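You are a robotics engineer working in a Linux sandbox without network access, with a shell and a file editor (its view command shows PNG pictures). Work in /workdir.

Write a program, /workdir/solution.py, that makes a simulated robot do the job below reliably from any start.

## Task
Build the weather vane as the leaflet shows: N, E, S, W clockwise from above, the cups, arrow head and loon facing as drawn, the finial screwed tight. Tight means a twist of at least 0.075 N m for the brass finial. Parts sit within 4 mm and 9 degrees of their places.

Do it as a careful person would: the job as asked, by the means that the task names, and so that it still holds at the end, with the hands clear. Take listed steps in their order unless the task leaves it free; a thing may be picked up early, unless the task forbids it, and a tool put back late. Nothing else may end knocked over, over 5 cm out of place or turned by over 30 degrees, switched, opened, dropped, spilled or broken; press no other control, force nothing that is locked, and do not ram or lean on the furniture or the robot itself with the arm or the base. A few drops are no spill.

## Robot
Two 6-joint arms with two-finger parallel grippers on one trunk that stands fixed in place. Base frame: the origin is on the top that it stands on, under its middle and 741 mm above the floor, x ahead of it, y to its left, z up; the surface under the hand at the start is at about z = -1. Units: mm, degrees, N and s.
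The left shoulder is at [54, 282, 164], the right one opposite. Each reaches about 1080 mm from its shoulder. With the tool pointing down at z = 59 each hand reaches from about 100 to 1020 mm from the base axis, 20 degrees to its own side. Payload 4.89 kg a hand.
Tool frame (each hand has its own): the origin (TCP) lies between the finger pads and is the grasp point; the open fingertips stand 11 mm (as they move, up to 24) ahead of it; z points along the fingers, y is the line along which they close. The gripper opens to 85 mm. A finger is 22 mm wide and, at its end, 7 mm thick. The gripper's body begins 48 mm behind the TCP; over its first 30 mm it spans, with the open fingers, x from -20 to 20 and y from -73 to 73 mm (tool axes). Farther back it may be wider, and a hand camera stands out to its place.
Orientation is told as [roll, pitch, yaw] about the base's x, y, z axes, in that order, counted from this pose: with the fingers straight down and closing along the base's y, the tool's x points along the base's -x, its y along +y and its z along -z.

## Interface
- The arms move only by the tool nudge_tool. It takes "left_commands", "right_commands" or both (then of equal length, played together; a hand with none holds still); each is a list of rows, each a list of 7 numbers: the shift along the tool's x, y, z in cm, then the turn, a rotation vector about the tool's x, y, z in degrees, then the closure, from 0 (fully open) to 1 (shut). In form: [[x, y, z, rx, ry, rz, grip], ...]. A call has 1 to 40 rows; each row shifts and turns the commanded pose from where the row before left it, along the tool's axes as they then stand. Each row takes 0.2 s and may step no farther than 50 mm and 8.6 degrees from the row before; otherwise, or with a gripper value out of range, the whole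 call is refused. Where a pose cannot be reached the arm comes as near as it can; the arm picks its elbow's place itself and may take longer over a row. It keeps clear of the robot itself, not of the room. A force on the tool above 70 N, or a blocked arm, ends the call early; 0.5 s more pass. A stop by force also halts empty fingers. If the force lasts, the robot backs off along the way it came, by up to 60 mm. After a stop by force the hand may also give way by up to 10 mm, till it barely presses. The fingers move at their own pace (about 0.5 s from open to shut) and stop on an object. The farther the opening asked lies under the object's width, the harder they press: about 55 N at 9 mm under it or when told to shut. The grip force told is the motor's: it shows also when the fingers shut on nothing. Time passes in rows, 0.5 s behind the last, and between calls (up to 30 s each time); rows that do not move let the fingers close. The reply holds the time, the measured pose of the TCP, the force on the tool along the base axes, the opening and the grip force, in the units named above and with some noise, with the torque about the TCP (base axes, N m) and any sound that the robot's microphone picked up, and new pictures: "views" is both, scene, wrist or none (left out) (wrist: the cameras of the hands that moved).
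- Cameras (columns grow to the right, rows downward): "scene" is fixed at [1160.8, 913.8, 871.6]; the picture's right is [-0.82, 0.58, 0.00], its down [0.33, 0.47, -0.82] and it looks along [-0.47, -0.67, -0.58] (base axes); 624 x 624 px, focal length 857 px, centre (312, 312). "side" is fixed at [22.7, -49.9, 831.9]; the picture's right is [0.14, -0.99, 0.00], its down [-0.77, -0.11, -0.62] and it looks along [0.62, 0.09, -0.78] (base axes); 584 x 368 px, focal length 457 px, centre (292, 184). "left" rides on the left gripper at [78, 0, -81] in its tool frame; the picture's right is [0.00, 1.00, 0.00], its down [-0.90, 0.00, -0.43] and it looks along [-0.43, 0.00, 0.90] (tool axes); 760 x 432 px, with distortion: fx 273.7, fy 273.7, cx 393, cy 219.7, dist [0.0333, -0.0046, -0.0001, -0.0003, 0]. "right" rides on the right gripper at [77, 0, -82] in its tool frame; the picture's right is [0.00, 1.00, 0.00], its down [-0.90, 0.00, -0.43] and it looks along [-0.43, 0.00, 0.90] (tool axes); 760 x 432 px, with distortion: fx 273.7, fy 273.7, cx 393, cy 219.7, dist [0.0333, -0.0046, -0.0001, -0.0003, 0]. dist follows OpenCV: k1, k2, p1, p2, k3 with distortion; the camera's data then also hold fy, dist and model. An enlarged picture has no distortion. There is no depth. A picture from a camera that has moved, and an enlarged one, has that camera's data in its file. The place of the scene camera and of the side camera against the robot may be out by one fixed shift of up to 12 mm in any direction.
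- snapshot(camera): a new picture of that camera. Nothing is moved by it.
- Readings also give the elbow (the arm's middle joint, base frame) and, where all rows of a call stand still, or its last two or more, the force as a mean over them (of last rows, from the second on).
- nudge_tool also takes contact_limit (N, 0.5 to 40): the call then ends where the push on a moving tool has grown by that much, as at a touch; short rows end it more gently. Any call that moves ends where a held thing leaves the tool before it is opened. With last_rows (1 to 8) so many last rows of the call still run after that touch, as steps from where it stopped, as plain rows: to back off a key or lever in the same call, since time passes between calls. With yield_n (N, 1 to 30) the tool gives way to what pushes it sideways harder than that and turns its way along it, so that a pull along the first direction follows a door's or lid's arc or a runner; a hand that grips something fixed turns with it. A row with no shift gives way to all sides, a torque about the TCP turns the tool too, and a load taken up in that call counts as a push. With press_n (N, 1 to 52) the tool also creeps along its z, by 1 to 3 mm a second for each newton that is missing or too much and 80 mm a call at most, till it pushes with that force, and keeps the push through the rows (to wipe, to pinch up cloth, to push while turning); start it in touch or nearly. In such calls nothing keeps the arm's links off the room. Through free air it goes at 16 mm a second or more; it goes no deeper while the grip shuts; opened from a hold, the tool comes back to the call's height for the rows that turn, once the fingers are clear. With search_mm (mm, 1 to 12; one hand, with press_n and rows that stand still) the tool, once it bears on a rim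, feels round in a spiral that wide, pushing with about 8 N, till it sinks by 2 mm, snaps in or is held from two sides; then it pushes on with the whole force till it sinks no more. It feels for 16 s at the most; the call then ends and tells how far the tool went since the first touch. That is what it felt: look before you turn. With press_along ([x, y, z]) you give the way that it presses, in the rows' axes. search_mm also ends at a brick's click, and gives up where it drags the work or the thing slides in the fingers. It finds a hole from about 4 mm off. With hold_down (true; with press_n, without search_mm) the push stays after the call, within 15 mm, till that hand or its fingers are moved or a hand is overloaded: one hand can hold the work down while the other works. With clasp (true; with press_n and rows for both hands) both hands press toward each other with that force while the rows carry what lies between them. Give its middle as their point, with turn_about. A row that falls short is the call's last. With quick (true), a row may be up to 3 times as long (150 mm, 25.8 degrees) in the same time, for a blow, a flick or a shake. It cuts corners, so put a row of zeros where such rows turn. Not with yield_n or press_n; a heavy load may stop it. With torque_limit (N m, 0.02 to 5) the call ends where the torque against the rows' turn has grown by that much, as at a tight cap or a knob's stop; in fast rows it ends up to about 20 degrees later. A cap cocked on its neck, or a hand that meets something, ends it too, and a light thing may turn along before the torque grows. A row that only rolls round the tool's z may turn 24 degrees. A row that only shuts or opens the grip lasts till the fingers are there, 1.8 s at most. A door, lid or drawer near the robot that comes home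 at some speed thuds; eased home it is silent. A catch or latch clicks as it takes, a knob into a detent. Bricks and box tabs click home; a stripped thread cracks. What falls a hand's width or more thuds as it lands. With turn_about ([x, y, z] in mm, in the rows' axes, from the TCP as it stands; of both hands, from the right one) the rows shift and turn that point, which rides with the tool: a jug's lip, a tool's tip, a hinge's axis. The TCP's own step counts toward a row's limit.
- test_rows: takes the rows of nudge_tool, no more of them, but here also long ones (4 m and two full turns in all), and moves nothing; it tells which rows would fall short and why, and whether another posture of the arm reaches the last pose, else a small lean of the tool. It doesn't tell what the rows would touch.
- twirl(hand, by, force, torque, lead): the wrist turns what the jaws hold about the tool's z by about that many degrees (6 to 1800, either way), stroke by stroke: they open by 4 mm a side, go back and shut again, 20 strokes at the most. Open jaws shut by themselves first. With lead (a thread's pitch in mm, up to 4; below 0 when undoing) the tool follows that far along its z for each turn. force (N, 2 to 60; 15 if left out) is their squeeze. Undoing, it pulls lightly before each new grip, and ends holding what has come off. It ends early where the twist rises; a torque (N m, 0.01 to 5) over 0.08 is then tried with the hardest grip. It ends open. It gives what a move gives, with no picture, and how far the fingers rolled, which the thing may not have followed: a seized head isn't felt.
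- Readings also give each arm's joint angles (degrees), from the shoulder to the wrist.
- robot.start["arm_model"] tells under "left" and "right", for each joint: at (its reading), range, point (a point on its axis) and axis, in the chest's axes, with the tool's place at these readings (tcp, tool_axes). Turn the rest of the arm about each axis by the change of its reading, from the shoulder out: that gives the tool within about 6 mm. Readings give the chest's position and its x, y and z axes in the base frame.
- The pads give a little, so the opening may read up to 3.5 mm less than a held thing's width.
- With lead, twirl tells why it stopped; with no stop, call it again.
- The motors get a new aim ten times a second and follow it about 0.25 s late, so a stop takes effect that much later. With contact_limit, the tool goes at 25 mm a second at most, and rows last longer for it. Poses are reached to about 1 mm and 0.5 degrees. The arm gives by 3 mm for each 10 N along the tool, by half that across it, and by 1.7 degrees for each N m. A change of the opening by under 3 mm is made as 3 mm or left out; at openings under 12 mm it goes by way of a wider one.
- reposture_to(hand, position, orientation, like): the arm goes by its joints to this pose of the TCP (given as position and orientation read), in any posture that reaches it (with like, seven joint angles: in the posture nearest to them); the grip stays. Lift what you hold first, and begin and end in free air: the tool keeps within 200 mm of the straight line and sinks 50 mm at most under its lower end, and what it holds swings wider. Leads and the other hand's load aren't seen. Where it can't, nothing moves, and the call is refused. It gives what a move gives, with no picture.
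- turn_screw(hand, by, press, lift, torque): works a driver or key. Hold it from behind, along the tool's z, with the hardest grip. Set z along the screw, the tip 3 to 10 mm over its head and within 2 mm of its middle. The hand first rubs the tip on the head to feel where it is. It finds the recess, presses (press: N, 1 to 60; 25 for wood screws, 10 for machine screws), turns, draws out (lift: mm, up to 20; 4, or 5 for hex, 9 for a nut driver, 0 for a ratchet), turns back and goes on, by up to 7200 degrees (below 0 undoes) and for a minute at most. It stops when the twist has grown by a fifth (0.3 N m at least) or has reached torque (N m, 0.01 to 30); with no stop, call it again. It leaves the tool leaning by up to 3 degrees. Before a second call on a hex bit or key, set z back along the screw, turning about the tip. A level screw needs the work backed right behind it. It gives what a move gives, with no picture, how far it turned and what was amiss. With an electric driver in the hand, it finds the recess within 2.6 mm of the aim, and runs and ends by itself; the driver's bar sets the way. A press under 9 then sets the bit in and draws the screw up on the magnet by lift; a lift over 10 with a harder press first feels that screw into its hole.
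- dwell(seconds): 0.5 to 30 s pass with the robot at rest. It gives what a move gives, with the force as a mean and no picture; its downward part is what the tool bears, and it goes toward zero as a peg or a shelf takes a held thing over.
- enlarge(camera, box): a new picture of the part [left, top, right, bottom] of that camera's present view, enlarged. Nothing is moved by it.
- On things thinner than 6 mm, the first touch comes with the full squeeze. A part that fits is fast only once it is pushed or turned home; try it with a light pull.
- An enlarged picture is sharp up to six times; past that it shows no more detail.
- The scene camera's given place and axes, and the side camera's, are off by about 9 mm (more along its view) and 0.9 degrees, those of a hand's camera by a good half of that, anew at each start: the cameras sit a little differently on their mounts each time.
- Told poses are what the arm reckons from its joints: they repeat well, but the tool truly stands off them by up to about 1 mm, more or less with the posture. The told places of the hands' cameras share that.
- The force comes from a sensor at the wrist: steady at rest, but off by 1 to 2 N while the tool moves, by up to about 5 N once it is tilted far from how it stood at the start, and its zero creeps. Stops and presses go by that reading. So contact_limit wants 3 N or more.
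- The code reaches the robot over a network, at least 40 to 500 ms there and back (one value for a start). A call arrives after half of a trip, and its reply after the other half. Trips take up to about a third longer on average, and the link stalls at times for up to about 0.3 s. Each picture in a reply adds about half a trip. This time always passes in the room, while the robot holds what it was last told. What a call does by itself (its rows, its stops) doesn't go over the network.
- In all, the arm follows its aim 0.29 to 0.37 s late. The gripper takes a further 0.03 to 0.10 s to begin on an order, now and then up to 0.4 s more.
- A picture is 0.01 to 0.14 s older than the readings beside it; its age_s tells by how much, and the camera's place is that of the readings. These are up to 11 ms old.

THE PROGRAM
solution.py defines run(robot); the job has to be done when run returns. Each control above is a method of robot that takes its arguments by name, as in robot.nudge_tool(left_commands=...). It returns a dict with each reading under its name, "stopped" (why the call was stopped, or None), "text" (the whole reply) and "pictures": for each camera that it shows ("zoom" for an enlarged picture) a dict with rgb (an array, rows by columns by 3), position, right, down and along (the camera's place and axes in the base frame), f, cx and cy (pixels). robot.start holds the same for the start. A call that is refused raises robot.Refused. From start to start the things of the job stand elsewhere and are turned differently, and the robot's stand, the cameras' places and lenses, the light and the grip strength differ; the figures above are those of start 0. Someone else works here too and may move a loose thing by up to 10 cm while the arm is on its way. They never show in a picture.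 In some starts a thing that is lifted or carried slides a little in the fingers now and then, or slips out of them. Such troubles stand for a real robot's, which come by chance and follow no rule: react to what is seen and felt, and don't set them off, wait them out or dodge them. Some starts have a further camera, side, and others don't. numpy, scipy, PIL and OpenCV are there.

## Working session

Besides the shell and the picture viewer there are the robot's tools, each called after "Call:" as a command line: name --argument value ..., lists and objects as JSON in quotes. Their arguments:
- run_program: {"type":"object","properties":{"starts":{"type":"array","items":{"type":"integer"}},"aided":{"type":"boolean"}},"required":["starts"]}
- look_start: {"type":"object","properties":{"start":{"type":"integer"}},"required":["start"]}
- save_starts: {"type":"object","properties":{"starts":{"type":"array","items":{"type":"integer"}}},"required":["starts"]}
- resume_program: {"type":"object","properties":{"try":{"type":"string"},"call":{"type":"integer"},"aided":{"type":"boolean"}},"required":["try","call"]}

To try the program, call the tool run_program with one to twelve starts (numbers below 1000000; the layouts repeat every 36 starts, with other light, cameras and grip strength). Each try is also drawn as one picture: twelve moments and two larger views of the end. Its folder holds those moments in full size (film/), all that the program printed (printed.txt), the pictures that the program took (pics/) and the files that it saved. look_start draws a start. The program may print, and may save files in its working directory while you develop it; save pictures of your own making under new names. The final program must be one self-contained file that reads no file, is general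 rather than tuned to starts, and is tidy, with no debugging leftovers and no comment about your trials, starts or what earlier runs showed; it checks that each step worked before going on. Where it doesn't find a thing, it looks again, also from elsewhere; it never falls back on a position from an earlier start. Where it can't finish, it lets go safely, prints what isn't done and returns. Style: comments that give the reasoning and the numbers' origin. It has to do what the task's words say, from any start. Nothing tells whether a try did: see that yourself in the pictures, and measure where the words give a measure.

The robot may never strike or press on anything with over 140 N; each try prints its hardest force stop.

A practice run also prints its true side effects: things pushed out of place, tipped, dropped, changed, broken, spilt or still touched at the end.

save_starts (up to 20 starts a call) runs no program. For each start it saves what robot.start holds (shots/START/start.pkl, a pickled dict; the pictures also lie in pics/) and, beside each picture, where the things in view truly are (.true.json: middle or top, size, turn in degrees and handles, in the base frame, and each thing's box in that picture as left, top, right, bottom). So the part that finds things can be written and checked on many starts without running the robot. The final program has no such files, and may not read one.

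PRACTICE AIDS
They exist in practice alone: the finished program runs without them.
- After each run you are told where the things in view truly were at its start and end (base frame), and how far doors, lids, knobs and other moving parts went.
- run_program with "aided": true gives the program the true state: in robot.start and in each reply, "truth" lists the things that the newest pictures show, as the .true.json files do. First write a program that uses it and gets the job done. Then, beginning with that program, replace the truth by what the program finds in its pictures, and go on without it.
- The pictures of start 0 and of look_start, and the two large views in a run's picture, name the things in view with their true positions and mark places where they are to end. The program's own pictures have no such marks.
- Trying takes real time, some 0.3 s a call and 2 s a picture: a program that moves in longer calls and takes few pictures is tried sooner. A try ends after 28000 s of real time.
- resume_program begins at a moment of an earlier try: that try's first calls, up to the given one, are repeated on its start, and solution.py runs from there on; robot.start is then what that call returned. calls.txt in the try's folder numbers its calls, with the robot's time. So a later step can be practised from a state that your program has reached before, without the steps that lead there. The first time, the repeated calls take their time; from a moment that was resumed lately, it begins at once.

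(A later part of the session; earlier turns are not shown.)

```bash
cd /workdir && cat src/f_job.py
```

```text
# ------------------------------------------------------------------------------------------------
# Finding things
# ------------------------------------------------------------------------------------------------

SURE = 0.65  # a right pose has three quarters of its edges or more in the picture, a wrong one about half
CLEAR = 0.78  # where many poses are tried, the best of the wrong ones come to 0.7
# How far a pose may be off, as three shifts (mm) and three turns (degrees)
ON_LEVEL = (3, 3, 0.1, 0.02, 0.02, 6)
ANY_WAY = (3, 3, 3, 6, 6, 6)
ON_MAST = (0.7, 0.7, 0.7, 3, 3, 6)  # arms have play: they turn, and tip towards their heavier side
IN_SEAT = (2, 2, 0.3, 2, 2, 5)
ALL_ROUND = (0, 40, -40, 80, -80, 120, -120, 160, -160)


def grid(frame, x, y, step):
    """Points in a frame's level plane; x and y are (from, to)."""
    return carry(frame, [(a, b, 0) for a in np.arange(*x, step) for b in np.arange(*y, step)])


def round_about(point, reach, step):
    return grid(pose(point), (-reach, reach + 1), (-reach, reach + 1), step)


def placed(things):
    return [(thing.shape, thing.place) for thing in things]


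class Bench:
    """The two arms, and what they know of the table."""

    def __init__(self, robot):
        self.robot = robot
        self.arms = self.right, self.left = Arm(robot, "right"), Arm(robot, "left")
        self.scene = Camera(robot, "scene", slack=1.2)  # it sees where a tool truly is: up to 1 mm off the told place
        self.worker = self.right  # the arm that the leaflet has made room for
        # Till the foot is measured: a middling size of the kit, and a board ahead on the robot's level.
        self.scale, self.board = 0.96, pose((500, 0, BOARD)) @ spin(90)
        self.foot = Thing("foot", Shape(foot_solids(), scale=self.scale, step=2), fold=4)
        self.leaflet = Thing("leaflet", Shape(leaflet_solids(), step=6))
        self.leaflet_home = None
        self.parts = []

    def things(self, without=()):
        stands = [part.stand for part in self.parts if part.stand]
        return [thing for thing in (self.foot, self.leaflet, *self.parts, *stands)
                if thing.place is not None and thing not in without]

    @cached_property
    def mast(self):
        return Shape(self.foot.shape.solids[1:])

    def known(self):
        """All that a lost part can't be, as (shape, pose) pairs. It may well lie on the foot's plate."""
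        return [(self.mast, self.foot.place), *placed(self.things([self.foot]))]

    def other(self, arm):
        return self.left if arm is self.right else self.right

    @cached_property
    def rim(self):
        return Thing("rim", Shape(rim_solids(), scale=self.scale, step=4), self.board)

    def is_off_board(self, point):
        local, corners = carry(inverse(self.board), point), self.rim.shape.corners
        return ((local < corners.min(0)) | (local > corners.max(0)))[:2].any()

    def room(self, arm, without=(), at=None):
        """At a point beside the board the hand may go lower, down to the table."""
        is_low = at is not None and self.is_off_board(at)
        return Room(arm, self.other(arm), self.things(without) + ([self.rim] if is_low else []),
                    self.board[2, 3] - BOARD * is_low)

    # Moving about. One arm works at a time, while the other is parked.

    def parking(self, arm):
        """High up and drawn in, with the shoulder swung back from the leaflet."""
        return shifted(tool_axes(0), (140, 235 if arm is self.left else -235, 700))

    def park(self, arm):
        if distance(arm.tool, self.parking(arm))[0] > 10:
            self.drive(arm, self.room(arm).route(self.parking(arm)))

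    def drive(self, arm, path):
        if path is None:
            raise Mishap(f"the {arm.name} arm has no clear way")
        arm.go(*path, speed=150 if arm.load else 240)

    def travel(self, arm, goal):
        self.park(self.other(arm))
        path = self.room(arm).route(goal)
        if path is None:
            self.park(arm)
            path = self.room(arm).route(goal)
        self.drive(arm, path)

    def travel_to_any(self, arms, goals):
        """Bring the first arm that can to the first of its goals(arm) with room. Tells which, or None."""
        for arm in arms:
            self.park(self.other(arm))
            room = self.room(arm)
            for goal in goals(arm):
                path = room.clearance(goal) >= 12 and room.route(goal)
                if path:
                    self.drive(arm, path)
                    return arm
        return None

    def nearest_first(self, point):
        """Each arm has its half of the board; the middle goes to the one that is at work."""
        if self.worker.load:
            return [self.worker]
        border = 100 if self.worker is self.right else -100
        return self.arms if carry(inverse(self.board), point)[0] < border else self.arms[::-1]

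    def face(self, point, radius, aways, leans, yaws=ALL_ROUND, suits=lambda arm, tool: True):
        """Point a hand's camera at what lies within the radius round a point. Tells which arm's, or None."""
        def goals(arm):
            for away, lean, yaw in product(aways, leans, yaws):
                # The camera leans by 25 degrees towards the fingers, which begin 5 degrees further on.
                tool = arm.viewpoint(point, yaw, lean, away, np.clip(30 - np.degrees(radius / away), 15, 25) - lean)
                if suits(arm, tool):
                    yield tool

        return self.travel_to_any(self.nearest_first(point), goals)

    # Looking at a thing whose place is roughly known

    def screens(self, arm, thing, tool=None):
        """What may hide a thing from this arm's camera: the fingers, their load, the things near the ray."""
        tool = arm.tool if tool is None else tool
        ray = np.linspace((tool @ arm.mount)[:3, 3], thing.middle, 30)
        near = [other for other in self.things([thing])
                if cdist(ray, [other.middle]).min() < other.shape.radius + thing.shape.radius]
        load = [(arm.load.part.shape, tool @ arm.load.held)] if arm.load else []
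        return [(fingers_shape(round(arm.gap)), tool), *load, *placed(near)]

    def shown(self, arm, thing, tool):
        """The share of a thing's outline that the camera would see with the tool at this pose."""
        return Outline(View(arm.lens), thing.shape, thing.place, self.screens(arm, thing, tool),
                       tool @ arm.mount, most=150).shown

    def sight(self, arm, thing, margin=8):
        return arm.look(thing.corners, margin), self.screens(arm, thing)

    def sights(self, thing, leans=(35, 50, 20), yaws=ALL_ROUND, margin=8):
        """Go round a thing, and give a sight of it from each side from which enough of it shows."""
        away = 170 + 1.5 * thing.shape.radius
        while yaws:
            arm = self.face(thing.middle, thing.shape.radius + margin, (away, away + 90), leans, yaws,
                            lambda arm, tool: self.shown(arm, thing, tool) > (0.3 if thing is self.foot else 0.6))
            if not arm:
                return
            yield self.sight(arm, thing, margin)
            yaws = [yaw for yaw in yaws if abs(wrap(yaw - yaw_of(arm.tool @ STRAIGHT_DOWN))) > 60]

    def track(self, arm, thing, spread, reach, leeway=None):
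        """See where a piece of the vane is now, with all that it carries. Tells whether it was seen.

        With a leeway (mm) it is also sought that far away and turned any way.
        """
        here = [self.sight(arm, thing)] if self.shown(arm, thing, arm.tool) > 0.25 else []
        for view, screens in islice(chain(here, self.sights(thing, margin=8 + (leeway or 0))), 4):
            place, score = refine([(view, screens)], thing.shape, thing.place, spread, narrowing(reach))
            if score < SURE and leeway is not None:
                turns = [spin(yaw_of(thing.place) + yaw / thing.fold) for yaw in range(-180, 180, 3 * thing.fold)]
                found = candidates(view, thing.shape, turns, round_about(thing.place[:3, 3], leeway, 4), tolerance=4)
                place, score = best_fit([(view, screens)], thing.shape, [place for _, place in found], spread,
                                        narrowing(reach))
            log("  track", thing.name, score, *(() if place is None else (inverse(thing.place) @ place, view, thing.shape, place)))  # dev
            if score >= SURE:
                self.relocate(thing, place)
                return True
        return False

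    def relocate(self, thing, place):
        for part in self.parts:
            if part.seated and thing in (part.carrier, part.carrier.carrier):
                part.place = place @ inverse(thing.place) @ part.place
        thing.place = place

    def see_vane(self, arm, *things):
        """The foot is loose, and the arms turn on the mast."""
        for thing in dict.fromkeys(things):
            if not self.track(arm, thing, *((ON_LEVEL, 4, 120) if thing is self.foot else (ON_MAST, 8, 0))):
                raise Mishap(f"the {thing.name} is not to be seen")

    # The leaflet, the foot and the cameras

    def find_leaflet(self):
        """Look back at it from high up. It stands close before the shoulders, so it is sought first."""
        shape, table = self.leaflet.shape, pose((0, 0, self.board[2, 3] - BOARD))
        for (y, yaw), (arm, side) in product(((100, 0), (-20, -15), (180, 15)), zip(self.arms, (-1, 1))):
            if not self.travel_to_any([arm], lambda _: [shifted(tool_axes(side * yaw, 38), (380, side * y, 480))]):
                continue
            view = arm.look(box((90, 380), (-420, 420), (0, 200)))
            turns = [spin(yaw) for yaw in range(60, 121, 2)]
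            found = candidates(view, shape, turns, grid(table, (170, 420), (-300, 320), 6), tolerance=8, most=6)
            spread = (15, 15, 0.2, 0.1, 0.1, 3) if self.foot.place is not None else (15, 15, 5, 1, 0.7, 3)
            place, score = best_fit([(view, [arm.fingers])], shape,
                                    [place for _, place in found], spread, (15, 10, 6, 4, 2))
            log("leaflet", score, place, view, shape)  # dev
            if score > SURE:
                self.leaflet.place = place
                return
        raise Mishap("the leaflet is not to be seen")

    def find_foot(self):
        """Look over the table from high up, where nothing on it can be in the way."""
        arm, shape = self.right, self.foot.shape
        for x, y in ((0, 0), (-200, 0), (0, -130), (200, 0)):
            area = self.board @ pose((x, y, 0))
            if not self.travel_to_any([arm], lambda _: [arm.viewpoint(area[:3, 3], yaw, 15, 500) for yaw in ALL_ROUND]):
                continue
            view = arm.look(carry(area, box(520, 340, 0)))
            spots = grid(area, (-220, 220), (-130, 130), 4)
            for _, place in candidates(view, shape, turns_of(shape, np.eye(4), 4, 4), spots, tolerance=4):
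                place, _ = refine([(view, ())], shape, place, (8, 8, 8, 0.5, 0.5, 6), narrowing(6, 2))
                close = arm.look(carry(place, shape.corners))
                # The camera isn't calibrated yet, so this fit is left free to tilt and rise.
                if refine([(close, ())], shape, place, (9, 9, 25, 1.5, 1.5, 3), narrowing(6, 0.5))[1] > SURE:
                    # Of the plate's four sides, the one towards the robot and the leaflet is north.
                    self.foot.place = pose(place[:3, 3]) @ spin(90 + wrap(yaw_of(place) - 90, 90))
                    return
        raise Mishap("the foot is not to be seen")

    def calibrate(self, arm):
        """See the bare foot from five sides: only the camera's true mounting fits all the views.

        The first arm to do so also measures the foot's place and the kit's size.
        """
        first = arm is self.right
        middle = carry(self.foot.place, (0, 0, 100))
        shape, sights = Shape(foot_solids(), step=2), []
        for yaw, lean, tilt in ((0, 10, 0), (90, 25, 0), (120, 45, -25), (-60, 25, 0), (-90, 8, 50)):
            if not self.travel_to_any([arm], lambda _: [
                    arm.viewpoint(middle, (yaw + turn) * (1 if first else -1), lean, away, tilt)
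                    for away in (330, 400) for turn in (0, 25, -25, 50, -50, 75, -75, 100, -100)]):
                continue
            view = arm.look(self.foot.corners, margin=12)

            def poses(numbers, view=view):
                place = pose(numbers[:3]) @ spin(numbers[3]) @ np.diag([*[numbers[4]] * 3, 1])
                return place, view.told @ pose(numbers[5:8], numbers[8:])

            sights.append((view, shape, [arm.fingers], poses))
        start = [*self.foot.place[:3, 3], yaw_of(self.foot.place), self.scale, *[0] * 6]
        spread = [*((10, 10, 10, 2, 0.04) if first else (0.3, 0.3, 0.3, 0.2, 0.001)), 6, 6, 9, 0.6, 0.6, 0.6]
        numbers = adjust(sights, start, spread, (12, 10, 8, 6, 4, 3, 2, 1.5, 1, 0.7, 0.5))
        scores = []
        for view, _, screens, poses in sights:
            place, view.camera = poses(numbers)
            scores.append(agreement(view, shape, place, screens))
        log("cal", np.round(scores, 2), numbers.round(3).tolist())  # dev
        if len(scores) < 4 or min(scores) < SURE - 0.1:
            raise Mishap(f"the {arm.name} camera's views of the foot don't agree")
        arm.mounting_error = pose(numbers[5:8], numbers[8:])
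        if first:
            self.scale = numbers[4]
            self.board = self.foot.place = pose(numbers[:3]) @ spin(numbers[3])
            self.foot.shape = Shape(foot_solids(), scale=self.scale, step=2)

    def calibrate_scene(self):
        """The foot, now that its place is known, tells how the room's camera really stands."""
        for arm in self.arms:
            self.park(arm)
        view, foot = self.scene.look(self.foot.corners, margin=50), self.foot
        across = shifted(view.camera, (foot.place - view.camera)[:3, 3])
        found = candidates(view, foot.shape, [spin(yaw_of(foot.place))], grid(across, (-60, 61), (-60, 61), 2))
        frame = shifted(view.camera, foot.middle - view.camera[:3, 3])
        seen, score = best_fit([(view, ())], foot.shape, [place for _, place in found], (5, 5, 15, 1, 1, 1),
                               narrowing(4), frame)
        log("scene", score, inverse(foot.place) @ seen, view, foot.shape, seen)  # dev
        if score > SURE:
            self.scene.mounting_error = inverse(view.told) @ foot.place @ inverse(seen) @ view.told
        else:
            self.scene = None

    def move_leaflet(self, goal):
        """Carry it by its top edge, just off the table: dragged, it would dig its corner in."""
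        arm, leaflet = self.right, self.leaflet
        grasp = LEAN @ pose((0, 1, CARD - 4)) @ STRAIGHT_DOWN
        back, lift = pose((0, 0, -48)), pose((0, 0, 12))
        for _ in range(4):
            if distance(leaflet.place, goal)[0] < 12:
                return
            self.travel(arm, leaflet.place @ grasp @ back)
            arm.open_to(40)
            if not arm.follow([leaflet.place @ grasp], contact_limit=5):
                arm.open_to(0)
                level = arm.tool[2, 3]
                if not arm.follow([lift @ arm.tool], speed=40):
                    arm.follow([lift @ goal @ grasp], contact_limit=8)
                log("card", arm.gap, arm.force)  # dev
                arm.follow([shifted(arm.tool, (0, 0, level - arm.tool[2, 3]))], speed=10, contact_limit=5)
                arm.open_to(40)
                leaflet.place = arm.tool @ inverse(grasp)
            arm.go(arm.tool @ back)
            arm.open_to(FULL_GAP)
            self.find_leaflet()
        if distance(leaflet.place, goal)[0] > 30:
            raise Mishap("the leaflet can't be moved")

    def make_room(self, arm):
        """Move the leaflet sideways if this arm's shoulder would brush it over its half of the board."""
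        side, other = (1 if arm is self.left else -1), self.other(arm)
        spots = [(390, 110, 20), (390, -170, 20), (150, 110, 0), (0, -170, 20), (-90, -90, 100), (-90, 90, 100)]
        postures = [(arm, shifted(tool_axes(0), carry(self.board, (side * x, y, z)))) for x, y, z in spots]
        solved = [(a, a.chain.solve(tool)) for a, tool in postures + [(other, self.parking(other))]]
        limbs = np.vstack([a.chain.limbs(angles) for a, angles in solved if angles is not None])
        skin = cKDTree(self.leaflet.shape.skin)
        places = [self.leaflet.place] + [self.leaflet_home @ pose((x, 0, 0))
                                         for x in sorted(range(-250, 251, 10), key=abs)]
        gaps = np.array([(skin.query(carry(inverse(place), limbs[:, :3]))[0] - limbs[:, 3]).min()
                         for place in places])
        if gaps[0] < min(25, gaps.max() - 10):
            log("room", arm.name, gaps[0], gaps.max())  # dev
            self.move_leaflet(places[np.argmax(gaps > min(45, gaps.max() - 3))])
        self.park(other)
        self.worker = arm

    # The parts as they are laid out

    def survey(self):
        """Look over the board in six pictures, each for 300 x 200 mm."""
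        tiles, fits, known = [], [], placed(self.things())
        for x, y in product((300, 0, -300), (-120, 80)):
            area = self.board @ pose((x, y, 0))
            arm = self.face(area[:3, 3], 130, [480], (25, 35, 45))
            if arm:
                tiles.append((arm.look(carry(area, box(400, 260, (0, 50)))), area, arm.fingers))
        dump("survey", [tile[:2] for tile in tiles], self.board, self.scale)  # dev
        # From this high the small brass parts look alike; they are left to the close views below.
        for part in {part.name: part for part in self.missing() if part.name not in (*"NESW", "ring", "finial")}.values():
            turns = turns_of(part.shape, part.laid_out, part.fold)
            found = [(score, view, place) for view, area, _ in tiles for score, place in
                     candidates(view, part.shape, turns, grid(area, (-150, 150), (-100, 100), 3), known, most=4)]
            for _, view, place in sorted(found, key=lambda fit: -fit[0])[:6]:
                place, score = refine([(view, part.footing(place))], part.shape, place, ON_LEVEL, narrowing(3, 0.5))
                if score > CLEAR:
                    fits.append((score + part.shape.radius / 500, part.name, place))
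        # A part may look like a bit of a larger one, so large and clear matches are taken first.
        for score, name, place in sorted(fits, key=lambda fit: -fit[0]):
            part = next((part for part in self.missing() if part.name == name), None)
            if part and self.is_vacant(part, place):
                part.stands_at(place)
                log("found", part.name, score - part.shape.radius / 500, inverse(self.board) @ place)  # dev
        for view, area, fingers in reversed(tiles):
            for spot in strangers(view, area, (165, 115), [fingers, *self.known()]):
                if self.missing():
                    self.identify(spot)

    def missing(self):
        return [part for part in self.parts if part.place is None]

    def from_above(self, without):
        """The other things' points as seen from above, for asking what is nearest."""
        return cKDTree(np.vstack([carry(other.place, other.shape.skin)[:, :2] 
                                  for other in (self.rim, *self.things([without]))]))

    def is_vacant(self, part, place):
        return np.mean(self.from_above(part).query(carry(place, part.shape.skin)[:, :2])[0] < 2) < 0.1

    # Parts that have fallen, or been moved

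    def find(self, part):
        """Look for it ever farther from where it was last seen, then once more from the other side."""
        near = (self.board if part.last_seen is None else part.last_seen)[:3, 3] * (1, 1, 0) + UP * self.board[2, 3]

        def by_distance(points):
            return sorted(points, key=lambda point: np.linalg.norm(point - near))

        def spots():
            if part.last_seen is not None and part.carrier.place is not None and part.is_over_target(part.last_seen):
                yield (part.target @ inverse(part.laid_out))[:3, 3]
            for turn in (0, 130):
                yield from by_distance(self.look_round(near, turn))
            if part.stand and part.stand.place is not None:
                yield part.stand.place[:3, 3]
            for turn, point in product((0, 130), by_distance(grid(self.board, (-360, 361), (-90, 151), 240))):
                yield from by_distance(self.look_round(point, turn))
            yield from by_distance(carry(self.foot.place, square(80, 0)))  # black parts don't stand out on the plate

        tried = []
        for spot in spots():
            if all(np.linalg.norm(spot - other) > 20 for other in tried):
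                tried.append(spot)
                self.identify(spot)
                if part.place is not None:
                    return
        for other in self.parts:  # it may have been taken for one of these, so they are all sought anew
            if not other.seated:
                other.place = None
        raise Mishap(f"the {part.name} is not to be seen")

    def look_round(self, point, turn):
        """The spots within 160 mm of a point where something unknown lies."""
        area = shifted(self.board, point - self.board[:3, 3])
        arm = self.face(point, 160, (400, 480), (20, 35), [yaw + turn for yaw in ALL_ROUND])
        if not arm:
            return []
        view, fingers, doubtful = arm.look(carry(area, box(320, 320, (0, 40)))), arm.fingers, []
        # What falls may knock other things away. Those that this view leaves in doubt are seen from close by.
        for thing in self.things([self.leaflet, *(part for part in self.parts if part.seated)]):
            if np.linalg.norm((thing.middle - point)[:2]) < 160 and self.shown(arm, thing, arm.tool) > 0.6:
                if refine([(view, self.screens(arm, thing))], thing.shape, thing.place, ON_LEVEL)[1] < SURE:
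                    doubtful.append(thing)
        for thing in doubtful:
            if thing is self.foot:
                self.see_vane(arm, thing)
            elif not self.track(arm, thing, ON_LEVEL, 3):
                log("!! gone", thing.name)  # dev
                thing.place = None
        spots = strangers(view, area, (160, 160), [fingers, *self.known()])
        log("  seek", [carry(inverse(self.board), s)[:2].round() for s in spots], view)  # dev
        return spots

    def identify(self, spot):
        """Two close views tell whether one of the missing parts is at this spot, and just how it lies."""
        missing = {part.name: part for part in reversed(self.missing())}.values()
        something = Thing("something", Shape([box(30, 30, (8, 30))]), pose(spot))
        sights = list(islice(self.sights(something, margin=15 + max(part.shape.radius for part in missing)), 2))
        if len(sights) < 2:
            return
        # First as it is laid out; then as it rests on the level; then any way up, as it may lean on something.
        all_sides, fits = np.vstack([circle(np.cos(a), np.sin(a), 18) for a in np.radians(range(-90, 91, 20))]), []
        for rests in (lambda part: [part.laid_out], lambda part: part.rests, lambda part: part.lying(all_sides)):
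            fits += [(*self.lie_of(part, rests(part), spot, sights), part) for part in missing]
            place, score, part = max(fits, key=lambda fit: evidence(sights, fit[2].shape, *fit[:2]))
            for view, _ in sights * bool(score): log("  identify", part.name, [fit[1] for fit in fits], inverse(self.board) @ place, view, part.shape, place)  # dev
            if score > CLEAR:
                break
        if score > SURE + 0.06:
            part.stands_at(place)

    def lie_of(self, part, rests, spot, sights):
        """The part's best pose near a spot, and its agreement: one view gives a guess, the other its height."""
        others = placed(thing for thing in self.parts if thing.place is not None)
        spots, fits = round_about(spot, 15 + 0.8 * part.shape.radius, 2.5), [(None, 0.0)]
        turns = [turn for rest in rests for turn in turns_of(part.shape, rest, part.fold)]
        for (view, screens), (second, _) in (sights, sights[::-1]):
            for _, guess in candidates(view, part.shape, turns, spots, screens[:1] + others, 2, 8, 25):
                guess, _ = refine([(view, screens)], part.shape, guess, (3, 3, 0.1, 8, 8, 8), narrowing(3, 1))
                ray = view.camera[:3, 3] - guess[:3, 3]
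                heights = guess[:3, 3] + np.outer(np.arange(-8, 110, 1.5), ray / ray[2])
                for _, place in candidates(second, part.shape, [shifted(guess, -guess[:3, 3])], heights, most=1):
                    both = [(view, screens + part.footing(place)) for view, screens in sights]
                    place, score = refine(both, part.shape, place, ANY_WAY, narrowing(3))
                    if score > SURE - 0.1 and self.is_plausible(part, place, sights):
                        fits.append((place, score))
        return max(fits, key=lambda fit: evidence(sights, part.shape, *fit))

    def is_plausible(self, part, place, sights):
        """A part rests on something, isn't inside anything, and shows more than other things' edges."""
        if part.carrier.place is not None and part.is_over_target(place):
            return True
        skin = carry(place, part.shape.skin)
        depths = {thing: thing.shape.depth(carry(inverse(thing.place), skin)).max() for thing in self.things()}
        masks = [(view.covered([(part.shape, place)]), view.covered(self.known())) for view, _ in sights]
        lowest = skin[skin[:, 2].argmin()]
        height = lowest[2] - self.board[2, 3] + BOARD * self.is_off_board(lowest)
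        return (height > -2.5 and (height < 3 or max(depths.values()) > -3)
                and all(depth < 2 or thing.name == "stand" for thing, depth in depths.items())
                and any((own > known).sum() > 0.35 * own.sum() for own, known in masks))
```

```bash
cd /workdir && cat src/g_build.py
```

```text
# ------------------------------------------------------------------------------------------------
# Building
# ------------------------------------------------------------------------------------------------

HOVER = 12.0  # a part waits this high over the mast's tip or a socket's mouth
DROP = 5.0  # where the fingers have no room, a part that is well in may fall the last bit
PUSH = 40.0  # pushed farther, a part would turn and leave the fingertips
STROKE = 35  # the fingers may roll this far from square to the bar before they near the loon's beak
ASKEW = 5.0  # degrees: a good half of the 9 allowed
TIGHT = 0.125  # N m: the 0.075 asked for, and five times the error of a mean reading


class Job(Bench):
    def persist(self, action, *arguments, tries=3):
        """Do something, and after a mishap try again."""
        for left in reversed(range(tries)):
            try:
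                return action(*arguments)
            except Mishap as mishap:
                log("!!", str(mishap))  # dev
                snap(self, "_%d" % _calls[0])  # dev
                self.take_stock()
                if not left:
                    raise
                print(f"Trying again, since {mishap}.")

    def take_stock(self):
        """Let things come to rest, feel whether the load is still there, and back off from a tight spot."""
        reply = self.robot.dwell(seconds=3)
        for arm in self.arms:
            arm.read(reply)
            if arm.load and not arm.feels_something():
                part = arm.load.part
                part.last_seen, arm.load = arm.tool @ arm.load.held, None
                log("!! lost at", inverse(self.board) @ part.last_seen)  # dev
                arm.open_to(arm.gap + 2 * PLAY)
                if part.is_over_target(part.last_seen):
                    part.place = part.target
            if self.room(arm).clearance(arm.tool) < 2:
                arm.follow([shifted(arm.tool, (0, 0, 30))], contact_limit=5)

    def measure_foot(self):
        self.find_foot()
        self.calibrate(self.right)
        self.find_leaflet()
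        self.calibrate(self.left)
        self.calibrate_scene()

    def prepare(self):
        for arm in self.arms:
            arm.go(shifted(arm.tool, (0, 0, 450 - arm.tool[2, 3])), self.parking(arm), speed=240)
        self.persist(self.find_leaflet)
        self.persist(self.measure_foot)
        self.leaflet_home = self.leaflet.place
        for design, (_, carrier, seat) in zip(designs(), steps()):
            carrier = next(thing for thing in (self.foot, *self.parts) if thing.name == carrier)
            self.parts.append(Part(design, self.scale, carrier, seat))
        self.persist(self.survey)

    # Taking a part, and setting it down

    def plan(self, arm, part, targets, depth):
        plan = choose_grasp(self.room(arm, [part], part.middle), part, part.place, targets, depth + HOVER)
        log("plan", part.name, arm.name, *(("tilts", tilt_of(plan.pick @ plan.grasp), tilt_of(plan.put @ plan.grasp), "cam", (plan.pick @ plan.grasp)[2, 0], "width", plan.width, "pinch", plan.pinch) if plan else ()))  # dev
        return plan

    def grip(self, part, plan):
        arm, part.place = plan.arm, plan.pick
        if arm.gap > plan.width + 2 * PLAY:
            arm.open_to(plan.width + 2 * PLAY)
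        self.travel(arm, shifted(plan.pick @ plan.grasp, (0, 0, RISE)))
        arm.open_to(plan.width + 2 * PLAY)
        sight = self.sight(arm, part)
        place, score = refine([sight], part.shape, part.place, ON_LEVEL)
        log("  close", score, inverse(part.place) @ place, sight[0], part.shape, place)  # dev
        if score < SURE:
            part.place = None
            raise Mishap(f"the {part.name} is no longer where it was")
        part.place = part.last_seen = place
        tool = place @ plan.grasp
        arm.follow([shifted(tool, (0, 0, RISE - 10)), tool], contact_limit=5)
        is_down = distance(arm.tool, tool)[0] < 3
        if is_down:
            arm.settle(tool)
            arm.open_to(plan.width - 9)  # the full squeeze
        log("  shut", arm.gap, plan.width, inverse(tool) @ arm.tool, arm.force)  # dev
        if not (is_down and arm.feels_something() and arm.gap < plan.width + 3):
            arm.open_to(plan.width + 2 * PLAY)
            arm.go(shifted(tool, (0, 0, RISE)), speed=50)
            part.place = None
            raise Mishap(f"the fingers missed the {part.name}")
        arm.load, part.place = Load(part, inverse(arm.tool) @ place, plan.pinch), None

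    def take(self, part, plan):
        self.grip(part, plan)
        plan.arm.go(shifted(plan.arm.tool, (0, 0, 30)), speed=40)

    @staticmethod
    def draw_off(arm):
        """A load that is on the mast, or in its socket, has to go straight up before it goes anywhere else."""
        part, place = arm.load.part, arm.tool @ arm.load.held
        way = (part.target - place)[2, 3] + part.depth + HOVER
        if part.is_over_target(place) and way > 2:
            arm.go(shifted(arm.tool, way * UP), contact_limit=12)

    def see_load(self, arm):
        """Measure how the part sits in the fingers. Tells whether it could be made out.

        It slides in the plane of the pads, which the hand's own camera sees edge on, so the room's
        camera looks too. It counts as having slid only where that fits the pictures clearly better.
        """
        load = arm.load
        shape, frame, place = load.part.shape, arm.tool @ pose(load.pinch), arm.tool @ load.held
        sights = [(arm.look(carry(place, shape.corners), margin=12), [arm.fingers])]
        place, score = refine(sights, shape, place, (0.3, 1, 0.3, 0.3, 0.3, 1), frame=frame)
        log("  held", score, inverse(arm.tool) @ place @ inverse(load.held), arm.gap, sights[0][0], shape, place)  # dev
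        if self.scene:
            view = self.scene.look(carry(place, shape.corners), margin=20)
            screens = [(hand_shape(round(arm.gap)), arm.tool), *placed(self.things([self.leaflet]))]
            if Outline(view, shape, place, screens).shown > 0.25:
                sights.append((view, screens))
            log("  side", Outline(view, shape, place, screens).shown, agreement(view, shape, place, screens), view, shape, arm.tool, place)  # dev
        as_held = np.mean([agreement(view, shape, place, screens) for view, screens in sights])
        for shifts, turns in (([0], (0, 8, -8)), ((0, 8, -8), (0, 12, -12, 24, -24))):
            starts = [frame @ pose((x, 0, z), (0, turn, 0)) @ inverse(frame) @ arm.tool @ load.held
                      for x, z, turn in product(shifts, shifts, turns)]
            slid, better = best_fit(sights, shape, starts, (4, 1, 4, 1.5, 8, 3), narrowing(6), frame)
            log("  free", as_held, better, inverse(frame) @ slid @ inverse(load.held) @ pose(load.pinch), *(("!! slid", sights[0][0], shape, slid) if better > as_held + 0.12 / len(sights) else ()))  # dev
            from_hand = agreement(sights[0][0], shape, slid, sights[0][1])
            if better > as_held + 0.12 / len(sights) and from_hand > score - 0.02:
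                place, score = slid, from_hand
            if score > SURE + 0.05:
                break
        if score > SURE - 0.05:
            load.held = inverse(arm.tool) @ place
        return score > SURE - 0.05

    def lower(self, arm, target, depth):
        """Let the load down from over the target till it bears. Tells how far short (mm) it stays."""
        seat = target @ inverse(arm.load.held)
        entry = shifted(seat, (0, 0, depth + 4))
        arm.go(shifted(seat, (0, 0, depth + HOVER)), entry, speed=50)
        arm.settle(entry)
        # Slowly where it enters and where it comes to bear: a stop takes a third of a second.
        stops = [np.inf]
        for height, speed, force in ((max(depth - 6, 5), 6, 6), (5, 25, 9), (-1.5, 6, 6)):
            while (arm.tool - seat)[2, 3] > height + 2:
                goal = shifted(arm.tool, (0, 0, (seat - arm.tool)[2, 3] + height))
                stopped = arm.follow([goal], speed, contact_limit=force)
                log("  down", height, inverse(target) @ arm.tool @ arm.load.held, arm.force, arm.gap)  # dev
                if not stopped:
                    break
                # Rubbing on the mast stops it too, but not twice at the same height.
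                stops.append((arm.tool - seat)[2, 3])
                if stops[-1] < 2 or stops[-1] > stops[-2] - 2 or not arm.feels_something():
                    return stops[-1]
        return (arm.tool - seat)[2, 3]

    def let_go(self, arm, rise):
        part = arm.load.part
        part.place = part.last_seen = arm.tool @ arm.load.held
        arm.load = None
        arm.open_to(arm.gap + 2 * PLAY)
        back = arm.tool @ pose((0, 0, -12))
        arm.go(back, shifted(back, (0, 0, 15)), speed=50)
        arm.go(shifted(back, (0, 0, max(rise, RISE))), speed=120)

    def set_down(self, arm, place):
        """Put the load on the table, or back into its holder."""
        part = arm.load.part
        self.draw_off(arm)
        self.travel(arm, shifted(place @ inverse(arm.load.held), (0, 0, PEG + HOVER + 8)))
        self.see_load(arm)
        self.lower(arm, place, PEG)
        self.let_go(arm, 0)
        part.place = None  # it may have settled otherwise

    def openness(self, part, spots):
        """How far each spot is from the other things and from the board's edge; off the board, below zero."""
        gaps = self.from_above(part).query(spots[:, :2])[0]
        return np.where([self.is_off_board(spot) for spot in spots], -gaps, gaps)

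    def push(self, arm, part):
        """Where the fingers find no room round a part, their shut tips push it towards the open. Tells if they could."""
        centre, level = carry(part.place, part.shape.skin.mean(0)), part.corners[:, 2].min()
        ways, fingers = circle(PUSH, 0, 24), fingers_shape(0)
        arm.open_to(0)
        room, others = self.room(arm, (), centre), self.room(arm, [part], centre)
        room.level = others.level = room.level - 3  # so that the part and the tips count as clear of the table
        needed = min(others.round_shape(part.shape, part.place), 3) - 1
        for way in ways[np.argsort(-self.openness(part, centre + ways))]:
            if any(others.round_shape(part.shape, shifted(part.place, way * k / 8)) < needed for k in range(1, 9)):
                continue
            for tilt, yaw in product((0, 30, 45, 60), range(90, 450, 30)):
                tool = tool_axes(np.degrees(np.arctan2(way[1], way[0])) + yaw, tilt)
                lowest = carry(tool, fingers.corners)[:, 2].min()
                tool[:3, 3] = *(centre - tool[:3, 2] * fingertip(0))[:2], level + 2 - lowest
                behind = (shifted(tool, -away * unit(way)) for away in np.arange(10, part.shape.radius + 25, 2))
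                start = next((tool for tool in behind if room.round_shape(fingers, tool) > 3), None)
                if (start is not None and all(room.clearance(shifted(start, z * UP)) > 3 for z in (0, 15, 30, RISE))
                        and all(others.clearance(shifted(start, way * k / 4)) > 3 for k in range(1, 5))):
                    log("push", part.name, carry(inverse(self.board), centre + way)[:2], tilt, yaw)  # dev
                    self.travel(arm, shifted(start, RISE * UP))
                    part.place, part.last_seen = None, shifted(part.place, way)
                    if not arm.follow([start], contact_limit=5):
                        arm.follow([shifted(start, way)], speed=15, contact_limit=6)
                        arm.go(start, speed=50)
                    arm.go(shifted(start, RISE * UP))
                    return True
        return False

    def shift(self, arm, part):
        """Lay a part anew: on its stand, else in the open and so that it can be taken on. Tells if it could."""
        spots = grid(self.board, (-320, 321), (-130, 101), 20)
        spot = spots[np.argmax(self.openness(part, spots) - np.linalg.norm(spots - part.middle, axis=1) / 8)]
        goals, stands = [(part.lookalikes(shifted(part.target, DROP * UP)), PEG)], []
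        if part.stand and part.stand.place is not None:
            stands.append([shifted(part.stand.place, DROP * UP * bool(part.fold)) @ spin(yaw) @ part.laid_out
                           for yaw in range(0, 360, 90)])
            goals.insert(0, (stands[0], PEG))
        room = self.room(arm, [part])

        def leads_on(place):
            return part.carrier is self.foot or any(
                choose_grasp(room, part, place, targets, depth + HOVER) for targets, depth in goals)

        def in_the_open():
            for rest in part.layings():
                places = [pose(spot) @ spin(yaw) @ rest for yaw in range(0, 360, 45)]
                if self.plan(arm, part, places, PEG):
                    yield from ([place] for place in places if leads_on(place))

        for targets in chain(stands, in_the_open()):
            plan = self.plan(arm, part, targets, PEG)
            if plan:
                self.take(part, plan)
                self.set_down(arm, plan.put)
                return True
        return False

    def take_for_target(self, arm, part):
        for drop in (part.thread, max(part.thread, DROP)):
            target = shifted(part.target, drop * UP)
            plan = self.plan(arm, part, part.lookalikes(target), part.depth - drop)
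            if plan:
                turn = inverse(target) @ plan.put
                plan.grasp, plan.pick = turn @ plan.grasp, plan.pick @ inverse(turn)
                self.take(part, plan)
                return True
        return False

    def fetch(self, part):
        """Take it so that it can be brought to its place; one that lies badly is moved or turned first."""
        for _ in range(4):
            for arm in self.nearest_first(part.middle):
                self.make_room(arm)
                if self.take_for_target(arm, part):
                    return
                if self.shift(arm, part) or self.push(arm, part):
                    break
            else:
                break
            self.find_lost(part)
        part.place = None
        raise Mishap(f"there is no way to bring the {part.name} to its place")

    # Putting a part on the vane

    def lookout(self, arm, hover, carrier):
        """A pose near the hovering one from which the camera sees past the load to foot and carrier."""
        room, options = self.room(arm), []
        back = unit(hover[:3, 0] * (-1, -1, 0))
        offsets = [away * back for away in (0, 40, 80, 120, 160, -60)] + [y * hover[:3, 1] for y in (50, -50, 90, -90)]
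        for offset in (offset + up * UP for offset in offsets for up in (20, 60)):
            tool = shifted(hover, offset)
            if room.clearance(tool) > 14:
                shown = min(self.shown(arm, self.foot, tool), 0.5) + min(self.shown(arm, carrier, tool), 0.6)
                options.append((shown - np.linalg.norm(offset) / 600, tool))
        return max(options, key=lambda option: option[0], default=(0, hover))[1]

    def put(self, arm):
        load, part = arm.load, arm.load.part

        def over(height):
            return shifted(part.target @ inverse(load.held), (0, 0, height))

        self.draw_off(arm)
        self.travel(arm, self.lookout(arm, over(part.depth + HOVER), part.carrier))
        self.see_vane(arm, self.foot, part.carrier)
        self.travel(arm, over(part.depth + HOVER + 8))
        if not arm.feels_something() or not self.see_load(arm):
            raise Mishap(f"the {part.name} isn't in the fingers as it was")
        room, hand = self.room(arm), hand_shape(round(arm.gap))
        blocked = [height + 1 for height in (*range(12), *np.arange(12, part.depth + HOVER, 8))
                   if room.round_shape(hand, over(height)) < 0.3 or room.round_arm(over(height)) < -8]
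        drop = max(blocked, default=0)
        if drop > max(DROP, part.thread) + 2:
            raise Mishap(f"the {part.name} has slid too far in the fingers")
        short = drop + self.lower(arm, shifted(part.target, (0, 0, drop)), part.depth - drop)
        if not arm.feels_something():
            raise Mishap(f"the {part.name} slipped out")
        if short > max(part.thread + 2.5, drop + 1.5, DROP):
            raise Mishap(f"the {part.name} caught {short:.0f} mm over its place")
        if part.thread:
            mast = pose(part.target[:3, 3])
            turned_on = [mast @ spin(-yaw) @ inverse(mast) @ arm.tool for yaw in range(0, STROKE + 1, 5)]
            hand = hand_shape(round(arm.gap + 2 * PLAY))
            arm.go(arm.tool, *takewhile(lambda tool: min(room.round_shape(hand, tool), room.round_arm(tool)) > 2,
                                        turned_on))
        self.let_go(arm, part.depth + HOVER)
        part.place = part.target

    def screw(self, arm, finial):
        """Turn the finial home in short strokes; twirl's long ones would sweep the loon round."""
        finial.place = shifted(finial.target, (0, 0, finial.depth))
        if not self.track(arm, finial, (0.7, 0.7, 5, 1, 1, 0), 6):
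            finial.place = None
            raise Mishap("the finial isn't on the mast")
        width, bar = finial.pinches[0][2], next(part for part in self.parts if part.name == "bar")
        # The pads end 3 mm over its seat, off the bar's hub; it slides down between them as it turns.
        ways = [pose(finial.target[:3, 3]) @ spin(yaw_of(bar.place) + yaw) @ pose((0, 0, fingertip(width) + 3))
                @ STRAIGHT_DOWN for yaw in (0, 180)]
        ways = [tool for tool in ways if all(arm.chain.solve(tool @ spin(yaw)) is not None
                                             for yaw in range(-STROKE, STROKE + 1, 5))]
        if not ways:
            raise Mishap("the wrist can't roll far enough over the finial")
        square_on = min(ways, key=lambda tool: distance(tool, arm.tool)[1])
        self.travel(arm, shifted(square_on, (0, 0, RISE)))
        arm.open_to(width + 8)
        arm.go(square_on, contact_limit=5)
        for stroke in range(55):
            arm.go(square_on @ spin(-STROKE), speed=20)
            arm.open_to(width - 3)  # a light squeeze: the pads slip before the thread can strip
            # Its 9 mm of thread at 1.25 mm a turn take 37 strokes; the last ones go slowly.
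            rows = 9 if stroke < 32 else 20
            stopped = arm.send([spin(2 * STROKE / rows)] * rows, torque_limit=0.07)
            log("  stroke", inverse(square_on) @ arm.tool, arm.force, arm.twist, arm.gap)  # dev
            is_there = arm.feels_something()
            twist = self.tighten(arm, square_on @ spin(STROKE)) if stopped and is_there else 0
            arm.open_to(width + 8)
            if twist > TIGHT:
                twist -= arm.mean_twist()  # the sensor's zero creeps
            if twist > TIGHT or not is_there:
                break
        arm.go(square_on, shifted(square_on, (0, 0, RISE)), speed=50)
        finial.place = finial.target
        if twist <= TIGHT:
            raise Mishap("the finial doesn't come tight")
        print(f"The finial is tight, at {twist:.2f} N m.")

    @staticmethod
    def tighten(arm, end):
        """Turn on degree by degree, and tell the twist reached. A push of 7 N keeps the foot from turning."""
        arm.send([pose((0, 0, 1))] * 2)
        twists = []
        while distance(arm.tool, end)[1] > 2 and len(twists) < 2 * STROKE:
            arm.send([spin(0.5)] * 2)
            twists.append(arm.twist)
            log("  step", arm.twist, arm.force)  # dev
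            if arm.twist > TIGHT + 0.03 or (len(twists) == 5 and np.mean(twists[1:]) < 0.05):
                break
        return arm.mean_twist()

    def check_seat(self, arm, part):
        part.seated = True  # so that it goes along with the arm that carries it
        if part.carrier is not self.foot:
            self.see_vane(arm, part.carrier)
        has_arms = part.carrier is self.foot and part.fold
        if not self.track(arm, part, *((ON_MAST, 4, 0) if has_arms else (IN_SEAT, 2))):
            part.place = None
        if part.place is None or not part.is_home(part.place):
            part.seated = False
            raise Mishap(f"the {part.name} isn't at its place")

    def straighten(self, part):
        """Lead an ornament round the mast, with the arm that carries it, till both are turned as drawn."""
        carrier, mast = part.carrier, pose(self.foot.place[:3, 3])
        swing = wrap(yaw_of(carrier.target) - yaw_of(carrier.place))
        twist = wrap(yaw_of(part.target) - yaw_of(part.place))
        if max(abs(swing), abs(twist), abs(swing + twist)) < ASKEW:
            return
        plan = self.plan(self.worker, part, [part.place], 0)
        log("!! askew", part.name, swing, twist)  # dev
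        if plan:
            arm, peg, part.seated = plan.arm, pose(part.place[:3, 3]), False
            self.grip(part, plan)
            untwisted = peg @ spin(twist) @ inverse(peg) @ arm.tool
            arc = [mast @ spin(yaw) @ inverse(mast) for yaw in np.linspace(0, swing, 2 + int(abs(swing) / 4))]
            room = self.room(arm, [carrier, *(other for other in self.parts if other.carrier is carrier)])
            arc = arc[:1] + list(takewhile(lambda turn: room.clearance(turn @ untwisted) > 2, arc[1:]))
            arm.follow([turn @ untwisted for turn in arc], speed=15, contact_limit=6)
            self.relocate(carrier, arc[-1] @ carrier.place)
            self.let_go(arm, 0)
            self.check_seat(arm, part)

    def fit(self, part):
        """Go on with a step from wherever it stands."""
        if self.worker.load and self.worker.load.tries >= 2:
            self.set_down(self.worker, part.last_seen)
        if not self.worker.load:
            self.find_lost(part)
            if not part.is_home(part.place):
                self.fetch(part)
        if self.worker.load:
            self.worker.load.tries += 1
            self.put(self.worker)
        if part.thread:
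            self.screw(self.worker, part)
        self.check_seat(self.worker, part)
        if part.carrier is not self.foot:
            self.straighten(part)

    def find_lost(self, first):
        """A part whose place isn't known may be in the hand's way, so all of them are sought."""
        for part in (first, *self.parts, *self.parts):
            if part.place is None:
                self.find(part)

    def inspect(self):
        """Look the finished vane over: fit() leaves alone what still sits well."""
        for part in self.parts:
            if part.carrier is not self.foot:
                self.persist(self.fit, part, tries=6)

    def tidy_up(self):
        if self.worker.load:
            self.set_down(self.worker, self.worker.load.part.last_seen)
        if self.leaflet_home is not None:
            self.move_leaflet(self.leaflet_home)
        for arm in self.arms:
            self.park(arm)

    def build(self):
        self.prepare()
        for part in self.parts:
            if part.seated: continue  # dev
            snap(self)  # dev
            self.persist(self.fit, part, tries=10)
        self.inspect()

    def run(self):
        for stage in (self.build, lambda: self.persist(self.tidy_up)):
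            try:
                stage()
            except (Mishap, self.robot.Refused) as mishap:
                print(f"Stopped, since {mishap}.")
        undone = [part.name for part in self.parts if not part.seated] if self.parts else ["all parts"]
        print(f"Not fitted: {', '.join(undone)}." if undone else "The weather vane is built.")


def run(robot):
    Job(robot).run()
```

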